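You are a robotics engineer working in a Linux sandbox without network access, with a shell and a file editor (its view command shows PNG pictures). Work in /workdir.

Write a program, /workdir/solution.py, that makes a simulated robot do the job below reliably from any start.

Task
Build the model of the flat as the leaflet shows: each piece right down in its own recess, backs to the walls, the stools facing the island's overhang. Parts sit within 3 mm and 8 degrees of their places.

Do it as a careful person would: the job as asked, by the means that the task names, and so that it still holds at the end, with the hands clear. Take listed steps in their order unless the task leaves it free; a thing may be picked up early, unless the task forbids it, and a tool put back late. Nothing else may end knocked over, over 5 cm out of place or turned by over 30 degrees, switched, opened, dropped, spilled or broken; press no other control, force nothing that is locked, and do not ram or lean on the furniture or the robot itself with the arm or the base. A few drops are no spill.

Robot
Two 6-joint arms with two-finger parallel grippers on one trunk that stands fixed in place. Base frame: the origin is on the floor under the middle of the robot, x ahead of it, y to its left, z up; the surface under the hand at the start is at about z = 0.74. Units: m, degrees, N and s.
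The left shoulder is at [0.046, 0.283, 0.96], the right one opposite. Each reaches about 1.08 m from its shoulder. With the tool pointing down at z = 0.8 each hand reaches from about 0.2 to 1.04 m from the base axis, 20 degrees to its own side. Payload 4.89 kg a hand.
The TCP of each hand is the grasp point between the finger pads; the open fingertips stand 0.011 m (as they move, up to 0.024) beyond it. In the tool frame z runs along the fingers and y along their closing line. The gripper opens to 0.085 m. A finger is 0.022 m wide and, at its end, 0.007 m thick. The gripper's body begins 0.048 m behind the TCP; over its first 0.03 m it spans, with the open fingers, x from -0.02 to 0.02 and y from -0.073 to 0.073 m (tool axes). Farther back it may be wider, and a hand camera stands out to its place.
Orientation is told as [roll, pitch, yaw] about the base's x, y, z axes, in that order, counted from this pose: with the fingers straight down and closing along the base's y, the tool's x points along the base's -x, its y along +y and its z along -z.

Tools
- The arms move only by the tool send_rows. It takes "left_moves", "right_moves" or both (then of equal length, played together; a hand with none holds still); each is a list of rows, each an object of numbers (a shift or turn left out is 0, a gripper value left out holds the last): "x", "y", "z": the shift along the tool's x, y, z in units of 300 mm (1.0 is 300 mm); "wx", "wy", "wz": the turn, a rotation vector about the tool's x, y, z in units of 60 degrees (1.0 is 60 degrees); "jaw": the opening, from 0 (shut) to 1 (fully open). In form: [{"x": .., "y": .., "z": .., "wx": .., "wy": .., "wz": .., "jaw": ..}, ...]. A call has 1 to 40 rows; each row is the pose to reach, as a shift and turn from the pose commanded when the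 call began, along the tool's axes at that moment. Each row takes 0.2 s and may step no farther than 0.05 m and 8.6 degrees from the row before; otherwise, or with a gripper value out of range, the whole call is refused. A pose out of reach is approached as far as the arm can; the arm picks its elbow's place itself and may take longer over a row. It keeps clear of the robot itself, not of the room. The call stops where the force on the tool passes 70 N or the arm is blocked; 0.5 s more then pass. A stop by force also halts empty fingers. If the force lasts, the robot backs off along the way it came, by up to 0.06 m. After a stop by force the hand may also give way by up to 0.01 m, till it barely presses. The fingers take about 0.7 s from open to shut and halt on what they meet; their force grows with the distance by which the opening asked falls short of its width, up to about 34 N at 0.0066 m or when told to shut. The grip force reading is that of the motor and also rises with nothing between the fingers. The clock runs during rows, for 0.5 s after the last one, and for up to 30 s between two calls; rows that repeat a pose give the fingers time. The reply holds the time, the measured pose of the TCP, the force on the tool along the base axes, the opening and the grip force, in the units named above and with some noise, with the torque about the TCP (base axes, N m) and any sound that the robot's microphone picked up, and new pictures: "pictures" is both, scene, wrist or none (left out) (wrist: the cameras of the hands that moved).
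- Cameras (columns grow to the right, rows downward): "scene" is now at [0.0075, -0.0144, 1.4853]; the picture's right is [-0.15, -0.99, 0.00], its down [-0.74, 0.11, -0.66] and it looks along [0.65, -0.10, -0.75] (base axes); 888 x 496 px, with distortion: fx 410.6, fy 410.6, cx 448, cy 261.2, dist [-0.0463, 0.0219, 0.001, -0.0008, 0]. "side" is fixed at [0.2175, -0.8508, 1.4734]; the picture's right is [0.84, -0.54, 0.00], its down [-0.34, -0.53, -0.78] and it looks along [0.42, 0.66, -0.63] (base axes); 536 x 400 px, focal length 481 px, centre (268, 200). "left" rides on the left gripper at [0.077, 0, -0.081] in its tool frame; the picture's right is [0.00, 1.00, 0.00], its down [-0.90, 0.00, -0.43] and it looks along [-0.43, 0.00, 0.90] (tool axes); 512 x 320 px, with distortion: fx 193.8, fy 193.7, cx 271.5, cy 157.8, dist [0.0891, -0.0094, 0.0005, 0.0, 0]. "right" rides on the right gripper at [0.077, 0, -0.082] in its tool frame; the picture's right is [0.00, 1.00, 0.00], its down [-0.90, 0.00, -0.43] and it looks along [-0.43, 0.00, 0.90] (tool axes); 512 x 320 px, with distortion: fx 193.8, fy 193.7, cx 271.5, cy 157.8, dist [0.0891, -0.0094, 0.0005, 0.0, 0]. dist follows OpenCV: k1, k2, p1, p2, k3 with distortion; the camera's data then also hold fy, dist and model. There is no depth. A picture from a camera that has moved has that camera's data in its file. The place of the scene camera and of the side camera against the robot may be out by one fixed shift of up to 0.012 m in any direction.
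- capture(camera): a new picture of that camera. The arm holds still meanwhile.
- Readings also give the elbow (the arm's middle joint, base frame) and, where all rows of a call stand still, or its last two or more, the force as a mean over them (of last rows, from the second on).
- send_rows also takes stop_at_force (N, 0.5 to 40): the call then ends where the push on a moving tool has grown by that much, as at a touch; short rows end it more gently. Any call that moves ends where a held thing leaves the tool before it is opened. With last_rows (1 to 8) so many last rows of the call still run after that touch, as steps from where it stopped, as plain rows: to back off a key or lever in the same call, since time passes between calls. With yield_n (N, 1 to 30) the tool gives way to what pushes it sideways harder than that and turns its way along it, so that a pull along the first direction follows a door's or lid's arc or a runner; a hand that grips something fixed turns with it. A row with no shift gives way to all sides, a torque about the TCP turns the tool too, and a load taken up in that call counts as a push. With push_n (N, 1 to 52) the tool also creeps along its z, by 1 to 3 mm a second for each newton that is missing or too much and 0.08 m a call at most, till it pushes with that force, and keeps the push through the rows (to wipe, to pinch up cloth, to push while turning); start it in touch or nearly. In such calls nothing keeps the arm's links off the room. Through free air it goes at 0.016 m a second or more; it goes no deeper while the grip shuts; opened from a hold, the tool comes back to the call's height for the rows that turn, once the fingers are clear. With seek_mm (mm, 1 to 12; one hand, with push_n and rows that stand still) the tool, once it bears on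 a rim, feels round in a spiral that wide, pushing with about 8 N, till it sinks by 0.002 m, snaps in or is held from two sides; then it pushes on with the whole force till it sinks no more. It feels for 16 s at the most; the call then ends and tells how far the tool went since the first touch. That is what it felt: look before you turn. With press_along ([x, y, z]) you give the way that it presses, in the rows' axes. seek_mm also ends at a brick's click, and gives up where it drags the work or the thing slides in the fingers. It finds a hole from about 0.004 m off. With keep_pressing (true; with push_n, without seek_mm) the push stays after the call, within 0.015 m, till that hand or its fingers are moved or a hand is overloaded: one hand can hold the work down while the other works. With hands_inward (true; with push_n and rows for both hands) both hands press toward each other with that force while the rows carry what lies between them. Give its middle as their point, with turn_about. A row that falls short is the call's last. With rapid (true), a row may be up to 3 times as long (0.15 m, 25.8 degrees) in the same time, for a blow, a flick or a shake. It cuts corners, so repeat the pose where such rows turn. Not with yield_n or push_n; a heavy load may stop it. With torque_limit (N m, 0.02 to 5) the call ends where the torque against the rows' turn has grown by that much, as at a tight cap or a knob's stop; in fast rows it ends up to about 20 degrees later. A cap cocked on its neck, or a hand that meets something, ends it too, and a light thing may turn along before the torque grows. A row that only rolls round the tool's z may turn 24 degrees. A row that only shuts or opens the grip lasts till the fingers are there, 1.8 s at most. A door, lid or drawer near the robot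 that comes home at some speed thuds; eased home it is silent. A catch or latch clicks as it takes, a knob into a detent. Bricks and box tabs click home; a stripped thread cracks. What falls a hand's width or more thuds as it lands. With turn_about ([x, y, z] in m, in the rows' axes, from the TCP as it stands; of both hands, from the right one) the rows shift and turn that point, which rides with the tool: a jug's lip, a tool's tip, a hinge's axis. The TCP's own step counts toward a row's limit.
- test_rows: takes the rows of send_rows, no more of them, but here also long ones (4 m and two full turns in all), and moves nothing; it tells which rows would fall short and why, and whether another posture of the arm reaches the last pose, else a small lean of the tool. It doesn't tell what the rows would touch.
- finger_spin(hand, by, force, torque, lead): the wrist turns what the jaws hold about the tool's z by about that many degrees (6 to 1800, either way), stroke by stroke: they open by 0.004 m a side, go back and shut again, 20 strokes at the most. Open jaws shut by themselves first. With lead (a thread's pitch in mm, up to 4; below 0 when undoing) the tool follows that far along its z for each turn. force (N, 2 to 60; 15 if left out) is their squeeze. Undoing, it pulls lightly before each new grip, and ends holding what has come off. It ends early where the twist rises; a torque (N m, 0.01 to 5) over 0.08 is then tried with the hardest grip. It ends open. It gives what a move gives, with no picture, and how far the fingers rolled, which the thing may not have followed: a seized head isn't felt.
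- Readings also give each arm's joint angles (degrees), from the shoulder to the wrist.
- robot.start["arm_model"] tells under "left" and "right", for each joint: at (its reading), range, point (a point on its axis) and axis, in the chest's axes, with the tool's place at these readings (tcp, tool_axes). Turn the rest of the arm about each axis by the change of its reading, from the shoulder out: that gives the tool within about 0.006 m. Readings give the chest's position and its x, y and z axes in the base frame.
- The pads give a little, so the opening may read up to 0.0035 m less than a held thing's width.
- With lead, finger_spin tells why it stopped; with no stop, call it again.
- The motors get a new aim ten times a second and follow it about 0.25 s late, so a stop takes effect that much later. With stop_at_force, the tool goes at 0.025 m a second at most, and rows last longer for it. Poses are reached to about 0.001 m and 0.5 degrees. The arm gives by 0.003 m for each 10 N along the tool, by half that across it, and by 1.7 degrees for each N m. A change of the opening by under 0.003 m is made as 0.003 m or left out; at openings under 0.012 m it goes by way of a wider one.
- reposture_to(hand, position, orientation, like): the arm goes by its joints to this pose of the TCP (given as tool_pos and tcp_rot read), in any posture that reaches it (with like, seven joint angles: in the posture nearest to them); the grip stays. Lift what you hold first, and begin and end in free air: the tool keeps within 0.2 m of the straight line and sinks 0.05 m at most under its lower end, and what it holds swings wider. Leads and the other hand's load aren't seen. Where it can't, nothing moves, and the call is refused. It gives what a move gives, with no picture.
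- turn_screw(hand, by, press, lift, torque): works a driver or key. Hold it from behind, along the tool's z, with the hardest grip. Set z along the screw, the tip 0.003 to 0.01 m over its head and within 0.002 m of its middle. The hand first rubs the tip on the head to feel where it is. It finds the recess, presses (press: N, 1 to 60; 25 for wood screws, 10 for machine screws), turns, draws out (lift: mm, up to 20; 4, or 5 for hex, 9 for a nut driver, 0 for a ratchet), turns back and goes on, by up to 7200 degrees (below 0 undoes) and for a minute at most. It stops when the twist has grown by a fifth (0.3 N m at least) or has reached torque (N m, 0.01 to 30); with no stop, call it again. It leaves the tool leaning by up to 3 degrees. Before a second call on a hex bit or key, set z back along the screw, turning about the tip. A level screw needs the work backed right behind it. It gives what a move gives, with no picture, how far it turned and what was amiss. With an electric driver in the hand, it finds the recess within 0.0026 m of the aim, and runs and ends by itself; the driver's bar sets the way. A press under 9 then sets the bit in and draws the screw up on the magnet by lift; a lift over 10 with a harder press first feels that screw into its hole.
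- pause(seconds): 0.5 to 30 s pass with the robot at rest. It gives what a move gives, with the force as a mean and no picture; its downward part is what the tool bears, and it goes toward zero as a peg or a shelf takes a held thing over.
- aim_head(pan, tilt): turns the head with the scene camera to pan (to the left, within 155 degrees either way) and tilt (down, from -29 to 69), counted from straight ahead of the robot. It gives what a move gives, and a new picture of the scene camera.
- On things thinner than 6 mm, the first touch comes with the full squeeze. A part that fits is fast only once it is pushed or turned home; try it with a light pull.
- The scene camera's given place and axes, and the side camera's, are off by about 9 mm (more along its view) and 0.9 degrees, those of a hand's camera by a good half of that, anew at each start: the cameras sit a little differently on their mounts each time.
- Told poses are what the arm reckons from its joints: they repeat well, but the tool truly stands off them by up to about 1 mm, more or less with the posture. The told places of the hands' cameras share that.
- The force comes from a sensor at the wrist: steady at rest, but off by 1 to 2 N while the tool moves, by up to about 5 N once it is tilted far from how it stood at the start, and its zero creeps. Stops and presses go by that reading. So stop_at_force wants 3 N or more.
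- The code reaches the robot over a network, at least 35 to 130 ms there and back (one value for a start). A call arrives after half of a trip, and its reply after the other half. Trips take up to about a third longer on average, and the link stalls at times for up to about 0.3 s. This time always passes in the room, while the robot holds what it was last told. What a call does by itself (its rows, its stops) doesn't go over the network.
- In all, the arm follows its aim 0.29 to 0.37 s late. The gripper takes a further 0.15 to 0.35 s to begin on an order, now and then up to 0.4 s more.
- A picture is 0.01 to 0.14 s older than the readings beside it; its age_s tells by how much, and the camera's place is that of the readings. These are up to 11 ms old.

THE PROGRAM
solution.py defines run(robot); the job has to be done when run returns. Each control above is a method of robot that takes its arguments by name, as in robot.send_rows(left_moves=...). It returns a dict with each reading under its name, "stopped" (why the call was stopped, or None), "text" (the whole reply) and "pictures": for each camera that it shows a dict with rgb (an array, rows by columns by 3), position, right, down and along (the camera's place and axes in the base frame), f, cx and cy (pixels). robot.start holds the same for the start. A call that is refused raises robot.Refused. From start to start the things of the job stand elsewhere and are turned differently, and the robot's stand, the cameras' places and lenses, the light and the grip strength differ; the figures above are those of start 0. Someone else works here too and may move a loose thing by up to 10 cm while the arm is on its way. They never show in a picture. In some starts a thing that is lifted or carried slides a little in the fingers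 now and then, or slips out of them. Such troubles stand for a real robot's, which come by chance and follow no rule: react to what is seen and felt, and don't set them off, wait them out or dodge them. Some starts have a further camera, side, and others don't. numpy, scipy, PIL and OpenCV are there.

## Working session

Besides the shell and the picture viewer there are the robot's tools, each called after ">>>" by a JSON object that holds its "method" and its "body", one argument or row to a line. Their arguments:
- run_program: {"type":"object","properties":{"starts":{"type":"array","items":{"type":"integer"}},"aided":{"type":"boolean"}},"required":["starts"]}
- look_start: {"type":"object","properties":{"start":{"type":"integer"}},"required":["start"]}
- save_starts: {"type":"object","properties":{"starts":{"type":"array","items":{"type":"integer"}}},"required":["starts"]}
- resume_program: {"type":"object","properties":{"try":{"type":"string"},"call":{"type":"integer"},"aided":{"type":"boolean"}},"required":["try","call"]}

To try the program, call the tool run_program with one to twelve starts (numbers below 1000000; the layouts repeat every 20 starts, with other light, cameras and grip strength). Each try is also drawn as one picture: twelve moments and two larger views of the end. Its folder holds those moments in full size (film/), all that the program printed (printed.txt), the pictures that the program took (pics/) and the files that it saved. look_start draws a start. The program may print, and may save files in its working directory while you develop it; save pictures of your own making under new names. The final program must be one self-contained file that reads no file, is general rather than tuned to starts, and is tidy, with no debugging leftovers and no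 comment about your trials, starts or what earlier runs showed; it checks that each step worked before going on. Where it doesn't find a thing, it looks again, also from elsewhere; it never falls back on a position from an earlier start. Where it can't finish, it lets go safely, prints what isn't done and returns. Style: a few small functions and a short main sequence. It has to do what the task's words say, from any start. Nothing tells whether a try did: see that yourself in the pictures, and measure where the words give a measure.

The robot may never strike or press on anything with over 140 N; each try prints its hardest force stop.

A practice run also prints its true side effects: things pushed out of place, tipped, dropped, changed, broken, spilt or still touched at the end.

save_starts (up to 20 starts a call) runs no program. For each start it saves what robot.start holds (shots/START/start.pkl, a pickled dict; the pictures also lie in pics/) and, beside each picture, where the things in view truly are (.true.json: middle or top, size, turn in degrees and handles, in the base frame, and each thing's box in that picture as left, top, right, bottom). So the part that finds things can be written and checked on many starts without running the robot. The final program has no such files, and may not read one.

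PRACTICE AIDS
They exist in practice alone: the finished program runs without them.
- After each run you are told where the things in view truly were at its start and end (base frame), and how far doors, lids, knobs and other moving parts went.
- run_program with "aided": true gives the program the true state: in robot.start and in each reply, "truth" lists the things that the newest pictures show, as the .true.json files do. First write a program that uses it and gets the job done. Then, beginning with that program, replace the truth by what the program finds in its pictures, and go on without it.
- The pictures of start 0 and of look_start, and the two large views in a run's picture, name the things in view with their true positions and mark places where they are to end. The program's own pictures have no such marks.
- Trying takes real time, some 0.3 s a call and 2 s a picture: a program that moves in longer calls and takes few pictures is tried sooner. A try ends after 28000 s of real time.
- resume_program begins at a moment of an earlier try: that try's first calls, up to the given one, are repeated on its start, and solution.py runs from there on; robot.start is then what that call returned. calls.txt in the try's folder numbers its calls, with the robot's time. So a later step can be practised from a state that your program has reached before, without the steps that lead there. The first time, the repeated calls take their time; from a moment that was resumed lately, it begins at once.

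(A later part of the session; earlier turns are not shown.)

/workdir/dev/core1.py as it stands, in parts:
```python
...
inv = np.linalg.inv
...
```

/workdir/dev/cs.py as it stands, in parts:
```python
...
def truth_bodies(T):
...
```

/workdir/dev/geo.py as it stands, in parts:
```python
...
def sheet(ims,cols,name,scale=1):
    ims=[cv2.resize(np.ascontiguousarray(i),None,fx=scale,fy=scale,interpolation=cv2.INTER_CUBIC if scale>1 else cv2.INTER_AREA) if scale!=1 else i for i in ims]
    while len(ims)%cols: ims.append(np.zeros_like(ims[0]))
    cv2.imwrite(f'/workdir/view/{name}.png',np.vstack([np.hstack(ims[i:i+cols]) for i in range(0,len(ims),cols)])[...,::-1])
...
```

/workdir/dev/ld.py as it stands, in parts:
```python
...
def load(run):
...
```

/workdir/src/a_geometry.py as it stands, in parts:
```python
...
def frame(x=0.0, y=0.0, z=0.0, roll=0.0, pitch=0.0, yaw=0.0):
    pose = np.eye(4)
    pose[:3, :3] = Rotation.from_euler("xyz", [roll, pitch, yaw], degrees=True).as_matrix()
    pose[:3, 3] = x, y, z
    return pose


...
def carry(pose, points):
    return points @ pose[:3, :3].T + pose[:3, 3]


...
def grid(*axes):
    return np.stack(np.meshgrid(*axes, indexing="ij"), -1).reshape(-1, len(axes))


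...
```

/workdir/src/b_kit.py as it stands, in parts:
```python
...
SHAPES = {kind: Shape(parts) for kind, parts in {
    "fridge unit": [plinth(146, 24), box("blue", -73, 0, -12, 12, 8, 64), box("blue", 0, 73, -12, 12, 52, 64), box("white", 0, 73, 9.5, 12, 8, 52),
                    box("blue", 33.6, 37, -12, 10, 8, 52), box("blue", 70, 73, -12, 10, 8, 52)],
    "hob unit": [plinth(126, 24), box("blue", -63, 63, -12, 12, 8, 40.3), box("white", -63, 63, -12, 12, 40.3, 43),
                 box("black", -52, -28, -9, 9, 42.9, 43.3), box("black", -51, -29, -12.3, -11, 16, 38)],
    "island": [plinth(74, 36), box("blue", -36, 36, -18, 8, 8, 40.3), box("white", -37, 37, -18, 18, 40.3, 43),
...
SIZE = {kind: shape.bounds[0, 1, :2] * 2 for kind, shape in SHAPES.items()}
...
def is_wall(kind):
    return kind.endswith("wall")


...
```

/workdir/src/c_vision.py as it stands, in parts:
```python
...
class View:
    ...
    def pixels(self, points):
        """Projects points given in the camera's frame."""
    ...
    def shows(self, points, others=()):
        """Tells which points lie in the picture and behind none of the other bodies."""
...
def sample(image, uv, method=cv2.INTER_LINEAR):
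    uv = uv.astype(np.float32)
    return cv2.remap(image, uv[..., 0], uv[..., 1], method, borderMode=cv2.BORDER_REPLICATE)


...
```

```bash
cd /workdir; cat src/c_vision.py src/d_arm.py
```

```text
# ---------------------------------------------------------------- measuring in pictures

PADS = frame(z=-12)


class View:
    """A picture with its camera. The mount corrects the camera's told place; covers are bodies that ride with it."""

    def __init__(self, picture, mount=np.eye(4), covers=()):
        self.rgb = picture["rgb"].astype(np.float32)
        self.told = np.eye(4)
        self.told[:3, :3] = Rotation.from_matrix(np.array([picture[k] for k in ("right", "down", "along")]).T).as_matrix()
        self.told[:3, 3] = 1000 * np.array(picture["position"])
        self.pose, self.covers = self.told @ mount, list(covers)
        self.focal = np.array([picture["f"], picture.get("fy", picture["f"])])
        self.centre = np.array([picture["cx"], picture["cy"]])
        self.dist = np.array(picture.get("dist", np.zeros(5)), float)
        shade = cv2.GaussianBlur(np.log(self.rgb + 25), (0, 0), 0.6)
        self.slopes = [cv2.Sobel(shade, -1, *order, scale=1 / 8) for order in ((1, 0), (0, 1))]

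    def pixels(self, points):
        """Projects points given in the camera's frame."""
        k1, k2, p1, p2, k3 = self.dist
        depth = np.maximum(points[..., 2], 1e-3)
        x, y = points[..., 0] / depth, points[..., 1] / depth
        r = np.minimum(x * x + y * y, 4.0)
        g = 1 + r * (k1 + r * (k2 + r * k3))
        bent = np.stack([x * g + 2 * p1 * x * y + p2 * (r + 2 * x * x), y * g + p1 * (r + 2 * y * y) + 2 * p2 * x * y], -1)
        return bent * self.focal + self.centre

    def shows(self, points, others=()):
        """Tells which points lie in the picture and behind none of the other bodies."""
        uv = self.pixels(carry(inv(self.pose), points))
        seen = ((uv >= 3) & (uv <= np.array(self.rgb.shape[1::-1]) - 4)).all(1)
        for shape, pose in [*self.covers, *others]:
            if seen.any():
                seen[seen] = ~shape.hides(carry(inv(pose), points[seen]), (inv(pose) @ self.pose)[:3, 3], 1.0)
        return seen

    def edges(self, shape, pose, others=()):
        """The shape's edge samples that show: their points, pixels, stretches in pixels, and which are creases."""
        local = inv(self.pose) @ pose
        at, along, crease = shape.outline(inv(local)[:3, 3])
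        seen = self.shows(carry(pose, at), others)
        uv = self.pixels(carry(local, at[seen]))
        return at[seen], uv, self.pixels(carry(local, (at + along)[seen])) - uv, crease[seen]


def sample(image, uv, method=cv2.INTER_LINEAR):
    uv = uv.astype(np.float32)
    return cv2.remap(image, uv[..., 0], uv[..., 1], method, borderMode=cv2.BORDER_REPLICATE)


def match_edges(view, shape, pose, reach, others=()):
    """Finds for each edge sample the picture's edge within reach: points, pixels found, normals and weights."""
    at, uv, run, crease = view.edges(shape, pose, others)
    if not len(at):
        return at, uv, run, np.zeros(0), np.zeros(0)
    tangent = unit(run)
    normal = tangent[:, ::-1] * [-1, 1]
    steps = np.arange(-reach - 1, reach + 1.01, 0.25)
    profile = sum(sample(view.rgb, (uv + shift * tangent)[:, None] + steps[:, None] * normal[:, None], cv2.INTER_CUBIC) for shift in (-0.8, 0, 0.8)) / 3
    slope = norm(profile[:, 6:] - profile[:, :-6], axis=2)
    before, here, after, steps = slope[:, :-2], slope[:, 1:-1], slope[:, 2:], steps[4:-4]
    merit = np.where((here >= before) & (here > after), here * np.exp(-0.5 * (steps / reach) ** 2), 0)
    pick = np.arange(len(at)), merit.argmax(1)
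    a, b, c = before[pick], here[pick], after[pick]
    offset = steps[pick[1]] + 0.125 * (a - c) / np.minimum(a - 2 * b + c, -1e-6)
    length = np.minimum(norm(run, axis=1) / 2, 1) * np.where(crease, 0.4, 1)
    return at, uv + np.clip(offset, -reach, reach)[:, None] * normal, normal, length * (merit[pick] > 0) * np.clip((b - 8) / 30, 0, 1), length


def settle(views, matches, placings, x, spread, tolerance):
    """Robust Gauss-Newton steps on x, where placings(x) gives the body's pose in each camera. Returns x and the share of edges that agree."""
    def misses(x):
        return np.concatenate([((view.pixels(carry(local, m[0])) - m[1]) * m[2]).sum(1) for view, m, local in zip(views, matches, placings(x))])
    weight, length = (np.concatenate([m[i] for m in matches]) for i in (3, 4))
    for _ in range(3):
        miss = misses(x)
        slope = np.array([(misses(x + d) - miss) / 0.01 for d in 0.01 * np.eye(len(x))]).T
        w = weight / (1 + (miss / tolerance) ** 2)
        x = x - np.linalg.solve(slope.T @ (w[:, None] * slope) + np.diag(1 / np.square(spread)), slope.T @ (w * miss) + x / np.square(spread))
    return x, length[(np.abs(misses(x)) < 0.7) & (weight > 0)].sum() / (length.sum() + 3)


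def fit(views, shape, pose, spread, reaches=(3, 2, 1.25, 1.25), others=()):
    """Draws a pose onto the pictures' edges. Spread tells how loose each of its six coordinates is."""
    x = np.zeros(6)
    for reach in reaches:
        matches = [match_edges(view, shape, pose @ frame(*x), reach, others) for view in views]
        x, agree = settle(views, matches, lambda x: [inv(view.pose) @ pose @ frame(*x) for view in views], x, spread, reach / 3)
    return pose @ frame(*x), agree


def fit_mount(views, base):
    """Finds the error of a hand camera's mount together with the base's pose."""
    x, spread = np.zeros(12), [8, 8, 8, 1, 1, 1, 20, 20, 1, 0.01, 0.01, 3]
    for reach in (9, 7, 5, 3, 2, 1.25, 1.25):
        for view in views:
            view.pose = view.told @ frame(*x[:6])
        matches = [match_edges(view, BASE, base @ frame(*x[6:]), reach) for view in views]
        x, agree = settle(views, matches, lambda x: [inv(view.told @ frame(*x[:6])) @ base @ frame(*x[6:]) for view in views], x, spread, reach / 3)
    return frame(*x[:6]), base @ frame(*x[6:]), agree


def edge_strength(view, uv, tangent):
    """How clearly the picture has an edge along the tangent at these pixels, from 0 to 1."""
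    du, dv = (sample(slope, uv) for slope in view.slopes)
    edge = np.maximum(norm(dv * tangent[:, :1] - du * tangent[:, 1:], axis=2) - norm(du * tangent[:, :1] + dv * tangent[:, 1:], axis=2), 0)
    return edge / (edge + 0.04)


def slid(view, hand, points, moves):
    """The pixels of points given in the hand's frame, after each of the moves (x, z, swing) between the finger pads."""
    angle, (x, y, z) = np.radians(moves[:, 2:]), (points - PADS[:3, 3]).T
    moved = np.broadcast_arrays(x * np.cos(angle) + z * np.sin(angle) + moves[:, :1], y, z * np.cos(angle) - x * np.sin(angle) + moves[:, 1:2])
    return view.pixels(carry(inv(view.pose) @ hand @ PADS, np.stack(moved, -1)))


def best_slide(score, held, shifts, drops, swings):
    """The pose in the hand that scores best; small moves are preferred."""
    def best(moves):
        merit = score(moves) - np.abs(moves) @ [0.02, 0.005, 0.005]
        return merit.max(), *moves[merit.argmax()]
    merit, x, z, swing = max(best(grid(shifts, drops, [swing])) for swing in swings)
    return PADS @ frame(x, 0, z, 0, swing) @ inv(PADS) @ held, merit


def span(low, high, step):
    return np.arange(low, high + step / 2, step)


def fit_held(views, shape, hand, held):
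    """Measures furniture that may have slid and swung between the fingers, from the edges that stand still in two pictures."""
    at, uv, run, crease = views[-1].edges(shape, hand @ held)
    crosswise = np.abs(unit(run)[:, 0]) > 0.25
    weight = (norm(run, axis=1) * np.where(crease, 0.4, 1))[crosswise]

    def score(moves):
        uv = slid(views[-1], hand, carry(held, at[crosswise]), moves)
        return np.minimum(*(edge_strength(view, uv, unit(run[crosswise])) for view in views)) @ weight / weight.sum()

    held, merit = best_slide(score, held, span(-4, 4, 0.5), span(-16, 3, 0.5), span(-12, 12, 0.5))
    return inv(hand) @ fit(views[-1:], shape, hand @ held, [0.5, 0.5, 0.5, 0.3, 0.3, 0.3], (1.5, 1.25))[0], merit


def fit_held_wall(view, shape, hand, held, lifted=True):
    """Measures a wall, which the camera sees edge-on, by the end of its grey cap and, once lifted, by its foot against the dark slot."""
    end = shape.low[0]
    points = carry(held, np.array([[x, y, z] for x, z in ((end + 1, 80), (end, 0)) for y in (-1.5, 0, 1.5)] + [[end, 0, z] for z in range(8, 66, 6)]))

    def score(moves):
        uv = slid(view, hand, points, moves)
        rise = sample(view.rgb, uv[:, :6] - [0, 0.75], cv2.INTER_CUBIC) - sample(view.rgb, uv[:, :6] + [0, 0.75], cv2.INTER_CUBIC)
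        cap, foot = (np.sqrt(np.maximum(step.mean(1).max(1), 0) / 60) for step in (rise[:, :3], -rise[:, 3:]))
        uneven = np.ptp(sample(view.rgb, uv[:, 6:]), axis=1).max(1)
        return (cap + foot) / 2 - np.maximum(uneven - 20, 0) / 120 if lifted else cap

    ranges = ([0], span(-16, 4, 0.25), span(-12, 12, 0.125)) if lifted else (span(-6, 6, 0.1), [0], [0])
    held, merit = best_slide(score, held, *ranges)
    return inv(hand) @ fit([view], shape, hand @ held, [0.01, 0.5, 0.01, 0.2, 0.003, 0.3], (1.25, 1.25))[0], merit


# ---------------------------------------------------------------- the arms

FLIP = np.array([-1.0, 1, -1])
LENS = frame(-77, 0, 81, 0, -25.5, 0)
HIGH = 885.0


class Arm:
    """One arm. Its pose is that of the hand's frame, which is the base frame's own when the fingers point down."""

    def __init__(self, robot, side):
        self.robot, self.side, self.sign = robot, side, 1 if side == "left" else -1
        self.mount, self.bias = None, np.zeros(3)
        self.read(robot.start)

    def read(self, reply):
        self.pose = frame(*1000 * np.array(reply[self.side + "_tool_pos"]) + self.bias, *reply[self.side + "_tcp_rot"])
        self.width = 1000 * reply[self.side + "_gripper_width"]

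    def send(self, poses, width=None, **options):
        rows = []
        for pose in poses:
            step = inv(self.pose) @ pose
            values = np.r_[FLIP * step[:3, 3] / 300, FLIP * Rotation.from_matrix(step[:3, :3]).as_rotvec(degrees=True) / 60]
            rows.append(dict(zip(("x", "y", "z", "wx", "wy", "wz"), values.tolist())))
            if width is not None:
                rows[-1]["jaw"] = float(np.clip(width / 85, 0, 1))
        reply = self.robot.send_rows(**{self.side + "_moves": rows}, **options)
        self.read(reply)
        return reply["stopped"]

    def radius(self, pose):
        return np.hypot(pose[0, 3] - 60, pose[1, 3] - 420 * self.sign)

    def pan(self, pose):
        """The hand's heading at this place with the last joint in the middle of its range."""
        bearing = np.arctan2(pose[1, 3] - 420 * self.sign, pose[0, 3] - 60)
        return np.degrees(bearing + self.sign * np.arcsin(min(1, 134 / self.radius(pose))))

    def twist(self, pose):
        return wrap(coords(pose)[5] - self.pan(pose))

    def reaches(self, pose):
        return 230 < self.radius(pose) < 960 and abs(self.twist(pose)) < 168

    def path(self, start, end, stride=45):
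        """Poses along the straight line, turning the way that keeps the last joint in range."""
        a, b = coords(start), coords(end)
        a[5], b[5] = (self.pan(pose) + self.twist(pose) for pose in (start, end))
        n = int(np.ceil(max(norm((b - a)[:3]) / stride, norm((b - a)[3:]) / 8, 0.5)))
        return [frame(*(a + (b - a) * (i + 1) / n)) for i in range(n)]

    def move(self, target, width=None, stride=45, hold=1, **options):
        self.follow(self.path(self.pose, target, stride) + [target] * hold, width, **options)

    def follow(self, poses, width=None, **options):
        for part in np.array_split(poses, -(-len(poses) // 21)):
            stopped = self.send(part, width, **options)
            if stopped:
                raise Trouble(f"the {self.side} arm was stopped: {stopped}")
        miss = coords(inv(poses[-1]) @ self.pose)
        if norm(miss[:3]) > 6 or norm(miss[3:]) > 4:
            raise Trouble(f"the {self.side} arm fell short")

    def rise(self, height=HIGH):
        if self.pose[2, 3] < height - 3:
            self.move(frame(z=height - self.pose[2, 3]) @ self.pose, hold=0)

    def grip(self, width):
        self.send([self.pose], width)

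    def look(self):
        picture = self.robot.capture(camera=self.side)["pictures"][self.side]
        view = View(picture, np.eye(4) if self.mount is None else self.mount)
        if self.mount is not None:
            self.pose = view.told @ inv(self.camera)
        view.covers = [(Shape(hand_parts(self.width), 50), self.pose)]
        self.view = view
        return view

    def align(self, poses, views):
        """Splits the gap between the hand's readings and its camera's told places into a part that turns with the hand and a fixed one."""
        rows = np.vstack([np.c_[pose[:3, :3], np.eye(3)] for pose in poses] + [0.2 * np.eye(6)[3:]])
        gaps = np.concatenate([(view.told - pose)[:3, 3] for pose, view in zip(poses, views)] + [np.zeros(3)])
        self.camera = np.eye(4)
        self.camera[:3, 3], self.bias = np.split(np.linalg.lstsq(rows, gaps, rcond=None)[0], 2)
        self.camera[:3, :3] = Rotation.from_matrix([(inv(pose) @ view.told)[:3, :3] for pose, view in zip(poses, views)]).mean().as_matrix()


def aimed_at(point, yaw, pitch, distance):
    """The hand pose whose camera looks at the point."""
    return frame(*point, 0, pitch, yaw) @ frame(*-(LENS @ frame(z=-distance))[:3, 3])


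def at_height(pose, z):
    return frame(z=z - pose[2, 3]) @ pose
```

```bash
cd /workdir; cat src/e_job.py src/z_dev.py
```

```text
# ---------------------------------------------------------------- the job

@dataclass(eq=False)
class Piece:
    kind: str
    recess: np.ndarray
    pose: np.ndarray = None
    placed: bool = False


class Job:
    def __init__(self, robot):
        self.robot = robot
        self.arms = [Arm(robot, "right"), Arm(robot, "left")]
        self.pieces = [Piece(kind, frame(x, y, 0, 0, 0, yaw)) for kind, x, y, yaw in STEPS]
        self.base, self.leaflet, self.fixtures = None, None, []

    def seat(self, piece):
        return self.base @ piece.recess @ frame(z=-RECESS_DEPTH)

    def bodies(self, but=None):
        """All that is known to stand on the table or the base, as (shape, pose)."""
        pieces = [(SHAPES[p.kind], self.seat(p) if p.placed else p.pose) for p in self.pieces if p is not but and p.pose is not None]
        return pieces + self.fixtures + [(LEAFLET, self.leaflet)]

    def travel(self, arm, target, width=None, load=np.zeros((0, 3)), hold=2):
        """Takes the hand and its load to the target, by a detour toward the robot where the leaflet is in the way."""
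        points = np.vstack([hand_cloud(arm.width), load])
        ways = [[target]] + [[frame(-back) @ arm.pose, frame(-back) @ target, target] for back in (60, 120, 180)]
        ways = [[pose for a, b in zip([arm.pose] + way, way) for pose in arm.path(a, b)] for way in ways]
        rooms = [min(clearance(carry(pose, points), [(LEAFLET, self.leaflet)]) for pose in way) for way in ways]
        way = ways[int(np.argmax(np.minimum(rooms, 20)))]
        if way is not ways[0]: note("detour", rooms)
        arm.follow(way + [target] * hold, width)

    def calibrate(self, arm):
        poses, views = [], []
        point = (self.base @ frame(-90 * arm.sign, -15))[:3, 3]
        for yaw, pitch, distance in ((0, 0, 300), (-80 * arm.sign, 10, 270), (0, -15, 260), (80 * arm.sign, 15, 270)):
            self.travel(arm, aimed_at(point, yaw, pitch, distance), 85)
            poses.append(arm.pose)
            views.append(arm.look())
        arm.align(poses, views)
        mount, base, agree = fit_mount(views, self.base)
        note("mount", arm.side, coords(mount), coords(base), agree, coords(arm.camera), arm.bias)
        arm.mount, self.base = mount, base

    def park(self, arm):
        place = frame(330, 560 * arm.sign, 1060)
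        if norm((arm.pose - place)[:3, 3]) > 20:
            arm.rise(920)
            self.travel(arm, place, hold=0)

    def use(self, arm):
        for other in self.arms:
            if other is not arm:
                self.park(other)

    def choose_grip(self, piece):
        """The arm, the piece's pose, its pose in the hand and the opening that leave most room at the pick and at the recess."""
        kind, options = piece.kind, []
        length = SIZE[kind][0]
        around, placed = self.bodies(piece) + [(SLAB, self.base)], [(SHAPES[p.kind], self.seat(p)) for p in self.pieces if p.placed]
        shifts = [max(0, length / 2 - 48)] if is_wall(kind) else [0, -length / 5, length / 5] if length > 60 else [0]
        for (turn, tip), flip, like, shift, play in product(GRIPS.get(kind, [(0, 60)]), (0, 180), like_turns(kind), shifts, (14, 7)):
            if turn and shift:
                continue
            width, pose = SIZE[kind][0 if turn else 1], piece.pose @ frame(yaw=like)
            opening = min(85, width + play)
            hand = frame(z=tip, yaw=turn + flip) @ frame(-shift, 0, tip_depth(width))
            points = hand_cloud(opening)
            room = min(clearance(carry(pose @ hand, points), around) + play / 4, clearance(carry(self.seat(piece) @ hand, hand_cloud(width + 6)), placed) + 4, 8)
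            for arm in self.arms:
                ends = pose @ hand, self.seat(piece) @ hand
                if all(map(arm.reaches, ends)):
                    strain = sum(max(0, arm.radius(end) - 820) / 100 + (arm.twist(end) / 170) ** 2 for end in ends) + 0.5 * (arm.pose[2, 3] > 1050)
                    options.append((2 * room + play / 7 - strain - abs(shift) / 8 - (turn > 0), arm, pose, inv(hand), opening, room))
        if not options:
            raise Trouble("no arm reaches both the piece and its recess")
        return max(options, key=lambda option: option[0])[1:]

    def track(self, piece, view):
        lean = 1.5 if is_wall(piece.kind) else 0.05
        pose, agree = fit([view], SHAPES[piece.kind], piece.pose, [5, 5, 0.2, lean, 0.05, 5], (4, 3, 2, 1.25, 1.25), self.bodies(piece) + [(SLAB, self.base)])
        note("track", piece.kind, coords(pose), agree)
        piece.pose = pose

    def pick(self, piece):
        shape = SHAPES[piece.kind]
        for _ in range(4):
            arm, piece.pose, held, opening, room = self.choose_grip(piece)
            note("grip", piece.kind, arm.side, coords(held), opening, room)
            self.use(arm)
            before = piece.pose
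            self.travel(arm, at_height(before @ inv(held), HIGH + 20 * is_wall(piece.kind)), max(opening, 50))
            view = arm.look()
            self.refind(piece)
            self.track(piece, view)
            if norm((piece.pose - before)[:3, 3]) < 6:
                break
        arm.move(at_height(piece.pose @ inv(held), piece.pose[2, 3] + shape.high[2] + 32), opening, hold=2)
        self.track(piece, arm.look())
        arm.move(piece.pose @ inv(held), stride=5, stop_at_force=6)
        arm.grip(0)
        view = arm.look()
        held[[0, 2], 3] = (inv(arm.pose) @ piece.pose)[[0, 2], 3]
        if is_wall(piece.kind):
            held, agree = fit_held_wall(view, shape, arm.pose, held, lifted=False)
        else:
            pose, agree = fit([view], shape, arm.pose @ held, [1, 1, 0.1, 0.05, 0.05, 0.5], (2, 1.25, 1.25))
            held = inv(arm.pose) @ pose
        note("shut", arm.width, coords(held), agree)
        return arm, held

    def measure(self, arm, piece, gripped):
        """One picture gives the piece in the hand and the recess below it."""
        earlier, view, shape = arm.view, arm.look(), SHAPES[piece.kind]
        held, agree = fit_held_wall(view, shape, arm.pose, gripped) if is_wall(piece.kind) else fit_held([earlier, view], shape, arm.pose, gripped)
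        others = self.bodies(piece) + [(shape, arm.pose @ held)]
        self.base, agree2 = fit([view], BASE, self.base, [4, 4, 0.02, 0.003, 0.003, 1], (6, 4, 3, 2, 1.25), others)
        near, agree3 = fit([view], BASE, self.base, [1, 1, 0.3, 0.1, 0.1, 0.3], (1.25,), others)
        note("held", coords(held), round(agree, 2), "base", coords(self.base)[[0, 1, 5]], round(agree2, 2), coords(inv(self.base @ piece.recess) @ near @ piece.recess), round(agree3, 2))
        return held, near @ piece.recess

    def hover(self, arm, piece, held, height):
        """The hand pose that holds the piece level over its recess; a wall's foot then shows against the slot."""
        pose = self.base @ piece.recess @ frame(z=height) @ inv(held)
        if is_wall(piece.kind):
            _, aside, above = (inv(held) @ arm.camera @ arm.mount)[:3, 3]
            pose = pose @ held @ frame(y=aside * height / above) @ inv(held)
        return pose

    def insert(self, arm, piece, held, recess):
        """Dips one corner into the recess, slides it into the recess's corner, and rights the piece while it sinks."""
        length, width = SIZE[piece.kind]
        end = -1 if held[0, 0] > -0.5 else 1
        corner = frame(end * length / 2, width / 2, 0)
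        roll, pitch = (11, 2.5) if is_wall(piece.kind) else (7, np.clip(np.degrees(5.5 / length), 2, 7))

        def hand(inside_x, inside_y, z, rolled=1.0, pitched=1.0):
            return recess @ corner @ frame(-end * inside_x, -inside_y, z, -roll * rolled, end * pitch * pitched) @ inv(held @ corner)

        def height(tag):
            c = coords(inv(recess @ corner) @ arm.pose @ held @ corner)
            note("   ", tag, c * [-end, -1, 1, 1, 1, 1])
            return c[2]

        arm.send(arm.path(arm.pose, hand(2.5, 2.5, 9)) + [hand(2.5, 2.5, z) for z in (7, 5, 4, 3, 2, 1, 0, -1, -2, -3, -4)], stop_at_force=3)
        z = height("touch")
        held = frame(z=-max(0, z + 0.5)) @ held
        z, low = min(z, -0.5) - 0.6, 2.5 - RECESS_DEPTH
        slide = [hand(inside, inside, z) for inside in (1.5, 0.5, -0.5, -1.5, -1.5)]
        sink = [hand(-1.5, -1.5, z + (low - z) * t, 1 - t) for t in (0.2, 0.4, 0.6, 0.8, 1)]
        right = [hand(-1.5, -1.5 + t, low, 0, 1 - t) for t in (0.25, 0.5, 0.75, 1)]
        if arm.send(slide + sink + right, stop_at_force=12):
            height("jam")
            return False
        height("righted")
        arm.send([hand(-0.7, -0.5, low - k, 0, 0) for k in range(1, 8)], stop_at_force=7)
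        return height("down") < 2 - RECESS_DEPTH

    def set_in(self, arm, piece, gripped):
        shape, held = SHAPES[piece.kind], gripped
        high, low = (112, 18) if is_wall(piece.kind) else (95, 14)
        arm.move(frame(z=25) @ arm.pose, stride=12, hold=0)
        for _ in range(3):
            arm.rise(self.base[2, 3] + high - held[2, 3])
            self.travel(arm, self.hover(arm, piece, held, high), load=carry(held, cloud([(shape.low, shape.high)], 20)))
            held, recess = self.measure(arm, piece, gripped)
            arm.move(self.hover(arm, piece, held, 80), hold=0)
            arm.move(self.hover(arm, piece, held, low), stride=5, hold=2, stop_at_force=6)
            held, recess = self.measure(arm, piece, gripped)
            if self.insert(arm, piece, held, recess):
                return
            arm.move(frame(z=20) @ arm.pose, stride=6, hold=0)
        raise Trouble("it does not go into its recess")

    def place(self, piece):
        arm, held = self.pick(piece)
        self.set_in(arm, piece, held)
        arm.grip(arm.width + 8)
        arm.move(frame(z=40) @ arm.pose, stride=15, hold=0)
        above = at_height(arm.pose, HIGH + 20 * is_wall(piece.kind))
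        arm.move(frame(*-45 * is_wall(piece.kind) * self.seat(piece)[:3, 1]) @ above, 85 if is_wall(piece.kind) else 60, hold=2)
        piece.placed = True
        view = arm.look()
        self.base, agree = fit([view], BASE, self.base, [4, 4, 0.02, 0.003, 0.003, 1], (6, 4, 3, 2, 1.25), self.bodies())
        pose, agree2 = fit([view], SHAPES[piece.kind], self.seat(piece), [0.5, 0.5, 2, 1, 1, 0.5], others=self.bodies(piece) + [(SLAB, self.base)])
        note("after", coords(self.base)[[0, 1, 5]], round(agree, 2), coords(inv(self.seat(piece)) @ pose), round(agree2, 2))


import pickle, time
np.set_printoptions(suppress=True, linewidth=220, precision=2)
LOG, LAST = [], {}
def note(*a): print(f"{LAST.get('time',0):6.1f}", *a)
class Spy:
    def __init__(s, robot): s.r = robot; s.start = robot.start; s.Refused = robot.Refused; LAST.update(robot.start)
    def __getattr__(s, name):
        def call(**k):
            r = getattr(s.r, name)(**k)
            if name == 'capture':
                LAST['truth'] = r.get('truth')
                LOG.append(dict(cam=k['camera'], pic=r['pictures'][k['camera']], truth=r.get('truth'), state={q: v for q, v in LAST.items() if q not in ('pictures', 'truth', 'arm_model', 'text')}))
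                print('        pic', len(LOG) - 1)
            elif name != 'test_rows':
                LAST.update(r)
                side = 'left' if 'left_moves' in k else 'right'
                if r['stopped']: note('      stop', r['stopped'][:170], r[side + '_ft_force'], r[side + '_torque'])
            return r
        return call
def true_kind(name): return name.replace('model ', '')
def true_pose(t): return frame(t['centre'][0] * 1000, t['centre'][1] * 1000, t['foot_top_z'][t['name'] == 'model base'] * 1000, 0, 0, t['yaw'])
def refind(self, piece):
    c = [true_pose(t) for t in LAST['truth'] if true_kind(t['name']) == piece.kind]
    if c:
        p = min(c, key=lambda p: norm((p - piece.pose)[:3, 3]))
        if norm((p - piece.pose)[:3, 3]) > 4: note('MOVED', piece.kind, coords(p)); piece.pose = p
Job.refind = refind
def run(robot):
    job = Job(Spy(robot)); T = list(robot.start['truth'])
    job.base = true_pose([t for t in T if t['name'] == 'model base'][0])
    job.leaflet = job.base @ frame(0, 170, -22, 62)
    try:
        for arm in job.arms: job.park(arm)
        T = list(job.robot.capture(camera='scene')['truth'])
        for t in robot.start['truth']:
            if t not in T: T.append(t)
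        for p in job.pieces:
            t = [t for t in T if true_kind(t['name']) == p.kind]
            if t: p.pose = true_pose(t[0]); T.remove(t[0])
        P = {p.kind: p for p in job.pieces}
        P['brown wall'].pose = P['window wall'].pose @ frame(y=50)
        job.fixtures = [(Shape([box('wood', -95, 95, -75, 75, -12, 10)], 50), P['window wall'].pose), (Shape([box('wood', -105, 105, -100, 100, -12, 10)], 50), P['cream wall'].pose @ frame(y=25))]
        for arm in job.arms[::-1]:
            job.use(arm); job.calibrate(arm)
        for piece in job.pieces:
            try:
                job.place(piece)
            except Trouble as e:
                note('TROUBLE', piece.kind, e)
                arm = min(job.arms, key=lambda a: a.pose[2, 3])
                arm.look()
                if arm.width > 4 and LAST[arm.side + '_grip_force'] > 10:
                    raise
                arm.rise(); arm.grip(85); arm.look(); job.robot.capture(camera='scene')
                note('TRUTH', [t for t in LAST['truth'] if true_kind(t['name']) == piece.kind])
        for arm in job.arms: job.park(arm)
        job.robot.capture(camera='scene')
    except Exception:
        import traceback; traceback.print_exc(file=__import__('sys').stdout)
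    finally:
        pickle.dump(LOG, open('log.pkl', 'wb'))
```

```bash
cd /workdir; for f in dev/go dev/ld.py dev/cs.py dev/lg.py dev/vis.py dev/geo.py dev/tr.py; do echo "#### $f"; cat $f; done
```

```text
#### dev/go
#!/bin/bash
# runs a script from stdin with the dev helpers loaded
cd /workdir; (echo "import sys; sys.path.insert(0,'/workdir/dev')"; echo "from ld import *"; cat) > /tmp/go_$$.py; python /tmp/go_$$.py "$@"; rm /tmp/go_$$.py
#### dev/ld.py
import sys; sys.path.insert(0,'/workdir/dev')
from vis import *
import pickle,re,time
def load(run):
    L=pickle.load(open(f'/workdir/runs/{run}/log.pkl','rb')); M={};C={};B={}
    for l in open(f'/workdir/runs/{run}/printed.txt'):
        if ' mount ' in l:
            a=[np.array(x.split(),float) for x in re.findall(r'\[(.*?)\]',l)]; sd=l.split()[2]
            M[sd]=frame(*a[0]);B[sd]=frame(*a[1]);C[sd]=frame(*a[2])
    def view(i):
        e=L[i]; sd=e['cam']; v=View(e['pic'],M.get(sd,np.eye(4)))
        if sd in C:
            v.hand=v.told@inv(C[sd]); v.covers=[(Shape(hand_parts(e['state'][sd+'_gripper_width']*1000),50),v.hand)]
        return v
    return L,view,B,M
#### dev/cs.py
from ld import *
def tk(n): return n.replace('model ','').replace(' model','')
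def tpose(t): return frame(t['centre'][0]*1000,t['centre'][1]*1000,t['foot_top_z'][t['name']=='model base']*1000,0,0,t['yaw'])
def flat(v):
    h,w=v.rgb.shape[:2]; u,vv=np.meshgrid(np.arange(w),np.arange(h))
    rays=np.dstack([(np.dstack([u,vv])-v.centre)/v.focal,np.ones((h,w))])
    uv=v.pixels(rays); ok=((uv>=0)&(uv<=[w-1,h-1])).all(2)
    return rays,sample(v.rgb,uv),ok
def render(v,rays,bodies):
    h,w=rays.shape[:2]; depth=np.full((h,w),2000.); name=np.full((h,w),'',object)
    for k,shape,pose in bodies:
        loc=inv(v.pose)@pose; c=carry(loc,grid(*zip(shape.low,shape.high)))
        if (c[:,2]<5).all(): continue
        uv=c[:,:2]/np.maximum(c[:,2:],5)*v.focal+v.centre
        (u0,v0),(u1,v1)=np.clip([uv.min(0),uv.max(0)+2],0,[w,h]).astype(int)
        if u1<=u0 or v1<=v0: continue
        back=inv(loc); e=shape.entries(back[:3,3],carry(back,rays[v0:v1,u0:u1].reshape(-1,3)*2000),0.15)
        d=(e.min(1)*2000).reshape(v1-v0,-1); n=np.array([k+':'+p[0] for p in shape.parts],object)[e.argmin(1)].reshape(d.shape)
        m=d<depth[v0:v1,u0:u1]; depth[v0:v1,u0:u1][m]=d[m]; name[v0:v1,u0:u1][m]=n[m]
    return depth,name
def truth_bodies(T):
    B=[];W={}
    for t in T:
        k=tk(t['name'])
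        if t.get('tilt',0)>1: continue
        if k=='base': B+=[('base',BASE,tpose(t)),('slab',SLAB,tpose(t))]
        elif k in SHAPES: B.append((k,SHAPES[k],tpose(t))); W[k]=tpose(t)
    return B,W
#### dev/lg.py
import sys,re
run,pat=sys.argv[1],sys.argv[2]
on=False; pic=''
for l in open(f'/workdir/runs/{run}/printed.txt'):
    l=re.sub(r'\s+',' ',l.strip()).replace('[ ','[')
    if l.startswith('pic'): pic='#'+l[4:]; continue
    if ' grip ' in l: on=bool(re.search(pat,l))
    if not on: continue
    l=re.sub(r'stop stopped in (row \d+).*got',r'STOP \1',l)
    l=re.sub(r'base \[(.*?)\] (\S+) \[.*',r'base \1 \2',l)
    if 'track' in l and len(sys.argv)<4: continue
    print(pic,l[:150]); pic=''
#### dev/vis.py
import sys; sys.path.insert(0,'/workdir'); sys.path.insert(0,'/workdir/dev')
from solution import *
import geo
def overlay(v,items,s=3,crop=None,gamma=0.7,flip=True):
    im=cv2.resize(v.rgb,None,fx=s,fy=s,interpolation=cv2.INTER_CUBIC).clip(0,255)
    im=((im/255)**gamma*255).astype('uint8')
    for shape,pose,others,col in items:
        for p in v.edges(shape,pose,others)[1]:
            q=((p+0.5)*s-0.5).round().astype(int);cv2.circle(im,tuple(q),1 if s>2 else 0,col,-1)
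    if flip: im=im[::-1,::-1]
    if crop: im=im[int(crop[0]*s):int(crop[1]*s),int(crop[2]*s):int(crop[3]*s)]
    return np.ascontiguousarray(im)
#### dev/geo.py
import numpy as np, cv2, pickle, json
def K(p): return np.array([[p['f'],0,p['cx']],[0,p.get('fy',p['f']),p['cy']],[0,0,1.]])
def D(p): return np.array(p.get('dist',np.zeros(5)),float)
def Rc(p): return np.array([p['right'],p['down'],p['along']],float).T
def ray(p,uv):
    n=cv2.undistortPointsIter(np.array(uv,float).reshape(-1,1,2),K(p),D(p),None,None,(3,50,1e-9)).reshape(-1,2)
    d=np.c_[n,np.ones(len(n))]@Rc(p).T
    return d/np.linalg.norm(d,axis=1,keepdims=True)
def proj(p,X):
    X=(np.array(X,float).reshape(-1,3)-p['position'])@Rc(p)
    return cv2.projectPoints(X,np.zeros(3),np.zeros(3),K(p),D(p))[0].reshape(-1,2)
def tri(obs):
    A=np.zeros((3,3));b=np.zeros(3)
    for p,uv in obs:
        d=ray(p,uv)[0];M=np.eye(3)-np.outer(d,d);A+=M;b+=M@p['position']
    return np.linalg.solve(A,b)
def onz(p,uv,z):
    d=ray(p,uv);return p['position']+d*((z-p['position'][2])/d[:,2:3])
def start(s): return pickle.load(open(f'/workdir/shots/{s}/start.pkl','rb'))
def sheet(ims,cols,name,scale=1):
    ims=[cv2.resize(np.ascontiguousarray(i),None,fx=scale,fy=scale,interpolation=cv2.INTER_CUBIC if scale>1 else cv2.INTER_AREA) if scale!=1 else i for i in ims]
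    while len(ims)%cols: ims.append(np.zeros_like(ims[0]))
    cv2.imwrite(f'/workdir/view/{name}.png',np.vstack([np.hstack(ims[i:i+cols]) for i in range(0,len(ims),cols)])[...,::-1])
def Rz(d):
    a=np.radians(d);return np.array([[np.cos(a),-np.sin(a),0],[np.sin(a),np.cos(a),0],[0,0,1]])
def ortho(p,O,U,V,ur,vr,res):
    u,v=np.meshgrid(np.arange(ur[0],ur[1],res),np.arange(vr[1],vr[0],-res))
    X=np.array(O)+u[...,None]*np.array(U)+v[...,None]*np.array(V)
    uv=proj(p,X).reshape(*u.shape,2).astype('float32')
    return cv2.remap(p['rgb'],uv[...,0],uv[...,1],cv2.INTER_CUBIC)
#### dev/tr.py
import json,glob,numpy as np
NAME={'fridge':'model fridge unit','hob':'model hob unit','island':'model island','stool':'model stool','sofa':'model sofa','tv':'model tv unit','large':'large model table','small':'small model table','panelled':'panelled model wall','blue':'blue model wall','marble':'marble model wall','window':'model window wall','balcony':'model balcony wall','cream':'cream model wall','brown':'brown model wall','base':'model base'}
KIND={v:k for k,v in NAME.items()}
def things(s):
    T={}
    for f in glob.glob(f'/workdir/shots/{s}/pics/*.true.json'):
        for t in json.load(open(f))['things']: T[(t['name'],tuple(t['centre']))]=t
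    return [(KIND.get(t['name'],t['name']),t['centre'][0]*1000,t['centre'][1]*1000,t['foot_top_z'][t['name']=='model base']*1000,t['yaw']) for t in T.values()]
```

View /workdir/start0/pics/000_scene.png

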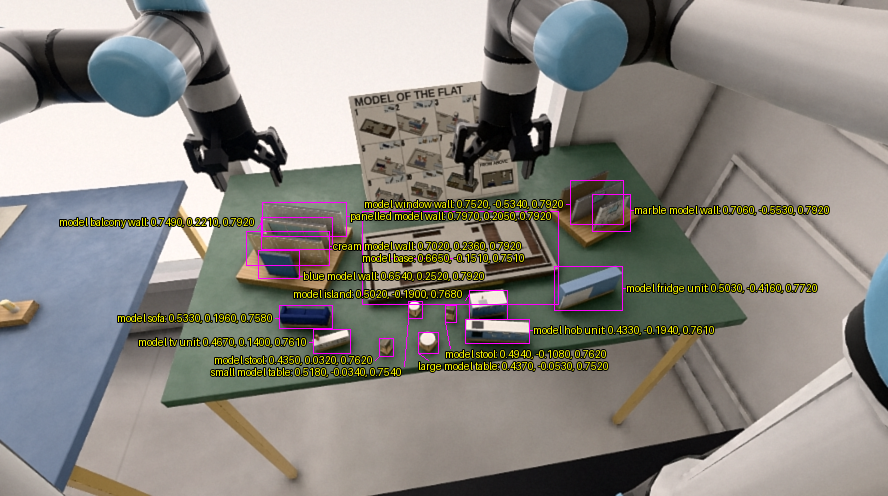

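```bash
cd /workdir; dev/go <<'E'
ims=[]
for s in (1,2,4,5,6,7,8,9):
    L=pickle.load(open(f'runs/014_start{s}/log.pkl','rb')); ims.append(L[0]['pic']['rgb']); print(s,len(L),L[0]['pic']['position'],L[0]['pic']['f'],L[0]['state']['head pan, tilt'] if 'head pan, tilt' in L[0]['state'] else list(L[0]['state']))
geo.sheet(ims,2,'parked')
E
```

```text
1 85 [ 0.01 -0.01  1.48] 353.4 [-5.6, 49.7]
2 43 [ 0.01 -0.03  1.49] 419.1 [-19.2, 46.1]
4 106 [ 0.   -0.02  1.48] 443.4 [-14.1, 50.1]
5 106 [-0.   -0.03  1.48] 367.7 [-18.8, 52.7]
6 110 [ 0.01 -0.02  1.48] 439.3 [-9.7, 50.1]
7 25 [-0.   -0.01  1.47] 330.7 [-6.6, 57.8]
8 43 [-0.   -0.03  1.48] 383.6 [-21.8, 50.6]
9 19 [-0.   -0.02  1.48] 372.6 [-14.4, 54.7]
```

View /workdir/view/parked.png

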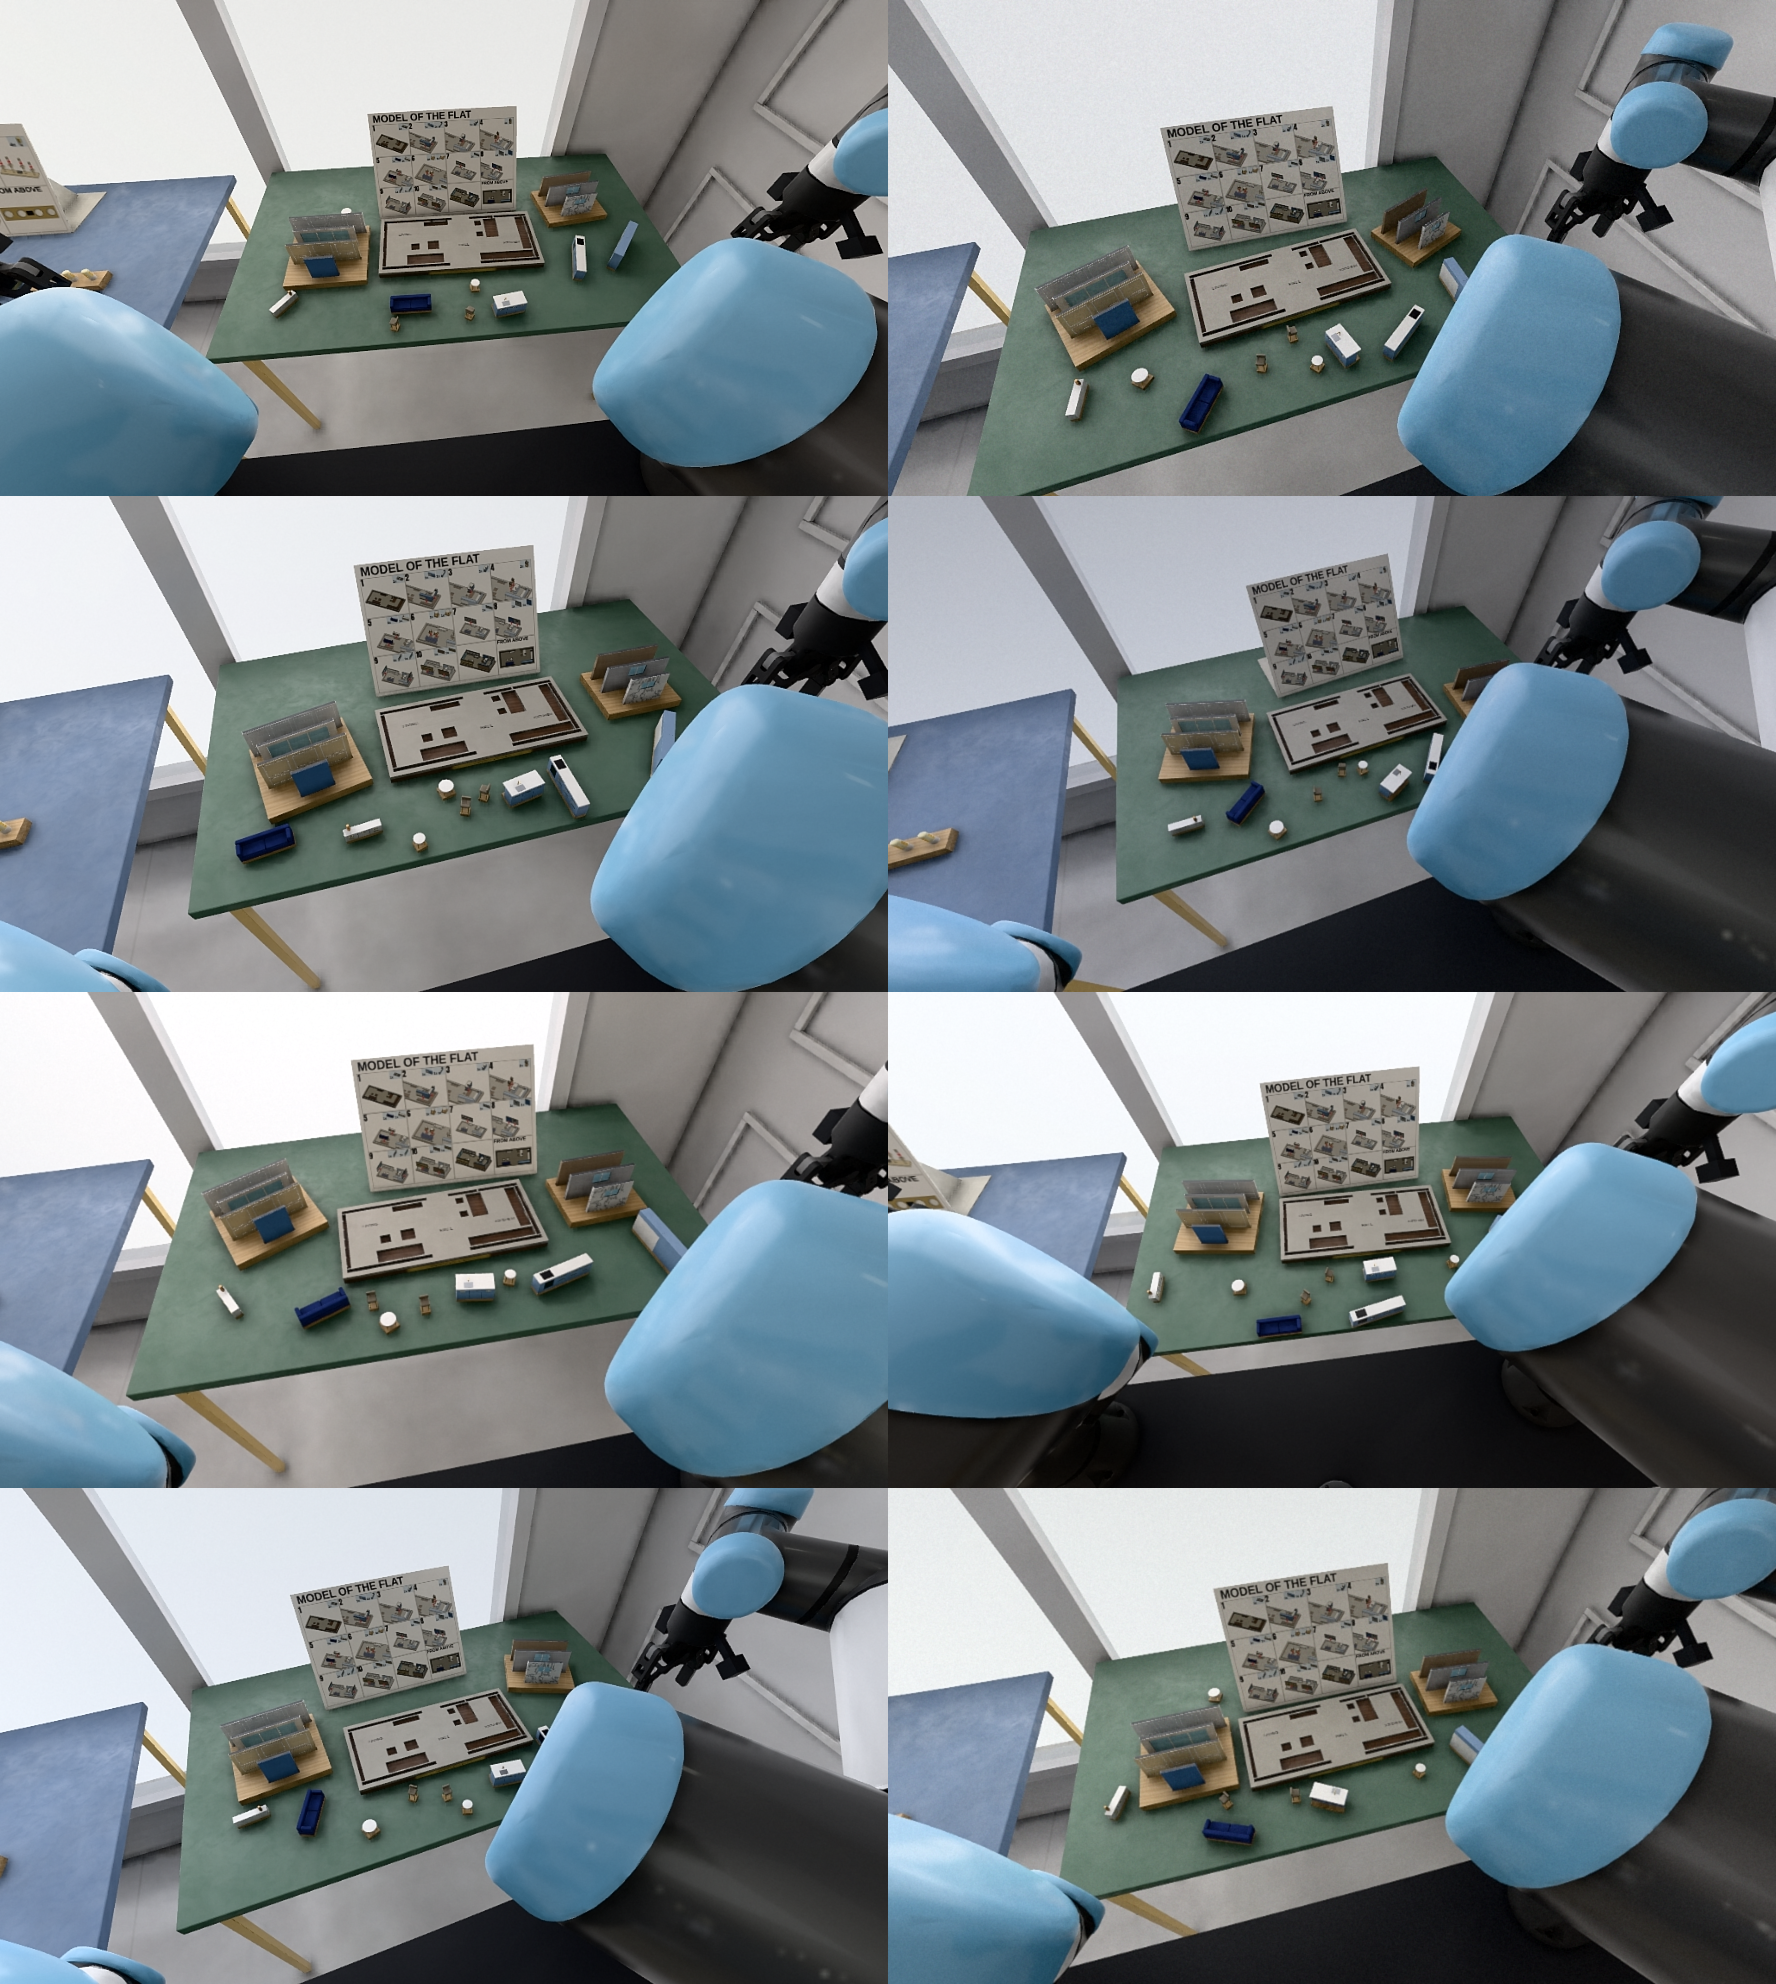

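```bash
cd /workdir; dev/go <<'E'
from cs import *
for s in (4,5):
    L,view,B,M=load(f'014_start{s}')
    out=[]
    for i in range(1,len(L),9):
        lg=np.log(L[i]['pic']['rgb']+8.0); m=(lg[...,1]-lg[...,0]>0.12)&(lg[...,1]-lg[...,2]>0.03)
        t=np.median(lg[m],0); out.append(f"{L[i]['cam'][0]} {m.mean():.2f} {t[0]-t[1]:.2f} {t[2]-t[1]:.2f} {t.mean():.2f}")
    print(' | '.join(out))
# best view of both faces of each wall
best={}
for s in (1,4,5,6):
    L,view,B,M=load(f'014_start{s}')
    for i in range(1,len(L)):
        if not L[i]['truth']: continue
        v=view(i); Bs,W=truth_bodies(L[i]['truth'])
        if 'window wall' in W and 'brown wall' not in W and i<60: W['brown wall']=W['window wall']@frame(y=50)
        for k,p in W.items():
            if not is_wall(k): continue
            eye=(inv(p)@v.pose)[:3,3]-[0,0,40]; sg=np.sign(eye[1])
            pts=carry(p,grid(np.linspace(-1,1,7)*SIZE[k][0]/2,[4.5*sg],np.linspace(15,78,5)))
            vis=v.shows(pts,[(sh,q) for kk,sh,q in Bs if kk not in(k,'base')]).mean()
            sc=vis**2*abs(eye[1])/norm(eye)**3
            if sc>best.get((k,sg),(0,))[0]: best[k,sg]=(sc,v,p)
ims=[]
for k in [k for k in SHAPES if is_wall(k)]:
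    for sg in (-1,1):
        im=np.zeros((200,440,3),'uint8')
        if (k,sg) in best:
            _,v,p=best[k,sg]
            X,Z=np.meshgrid(np.arange(-110,110,0.5),np.arange(90,-10,-0.5))
            im=(255*(sample(v.rgb,v.pixels(carry(inv(v.pose)@p,np.dstack([X,0*X+4*sg,Z])))).clip(0,255)/255)**0.7).astype('uint8')
        cv2.putText(im,f'{k} {sg}',(2,12),0,0.45,(255,0,0)); ims.append(im)
geo.sheet(ims,4,'faces')
E
```

```text
l 0.40 -0.21 -0.10 4.72 | r 0.57 -0.22 -0.10 4.67 | r 0.23 -0.24 -0.13 4.55 | r 0.58 -0.22 -0.10 4.79 | r 0.26 -0.22 -0.10 4.73 | r 0.42 -0.21 -0.09 4.84 | r 0.32 -0.21 -0.10 4.79 | r 0.58 -0.18 -0.08 5.09 | r 0.23 -0.22 -0.10 4.69 | r 0.69 -0.23 -0.10 4.69 | r 0.36 -0.22 -0.10 4.78 | r 0.59 -0.21 -0.10 4.91
l 0.36 -0.25 -0.05 4.77 | r 0.36 -0.18 -0.12 4.78 | r 0.33 -0.19 -0.12 4.89 | r 0.71 -0.19 -0.12 4.89 | r 0.21 -0.16 -0.12 4.83 | r 0.47 -0.18 -0.12 5.00 | r 0.33 -0.17 -0.12 4.92 | r 0.53 -0.16 -0.10 4.97 | r 0.25 -0.18 -0.12 4.80 | r 0.58 -0.19 -0.12 4.87 | r 0.40 -0.18 -0.12 4.89 | r 0.59 -0.19 -0.12 4.97
```

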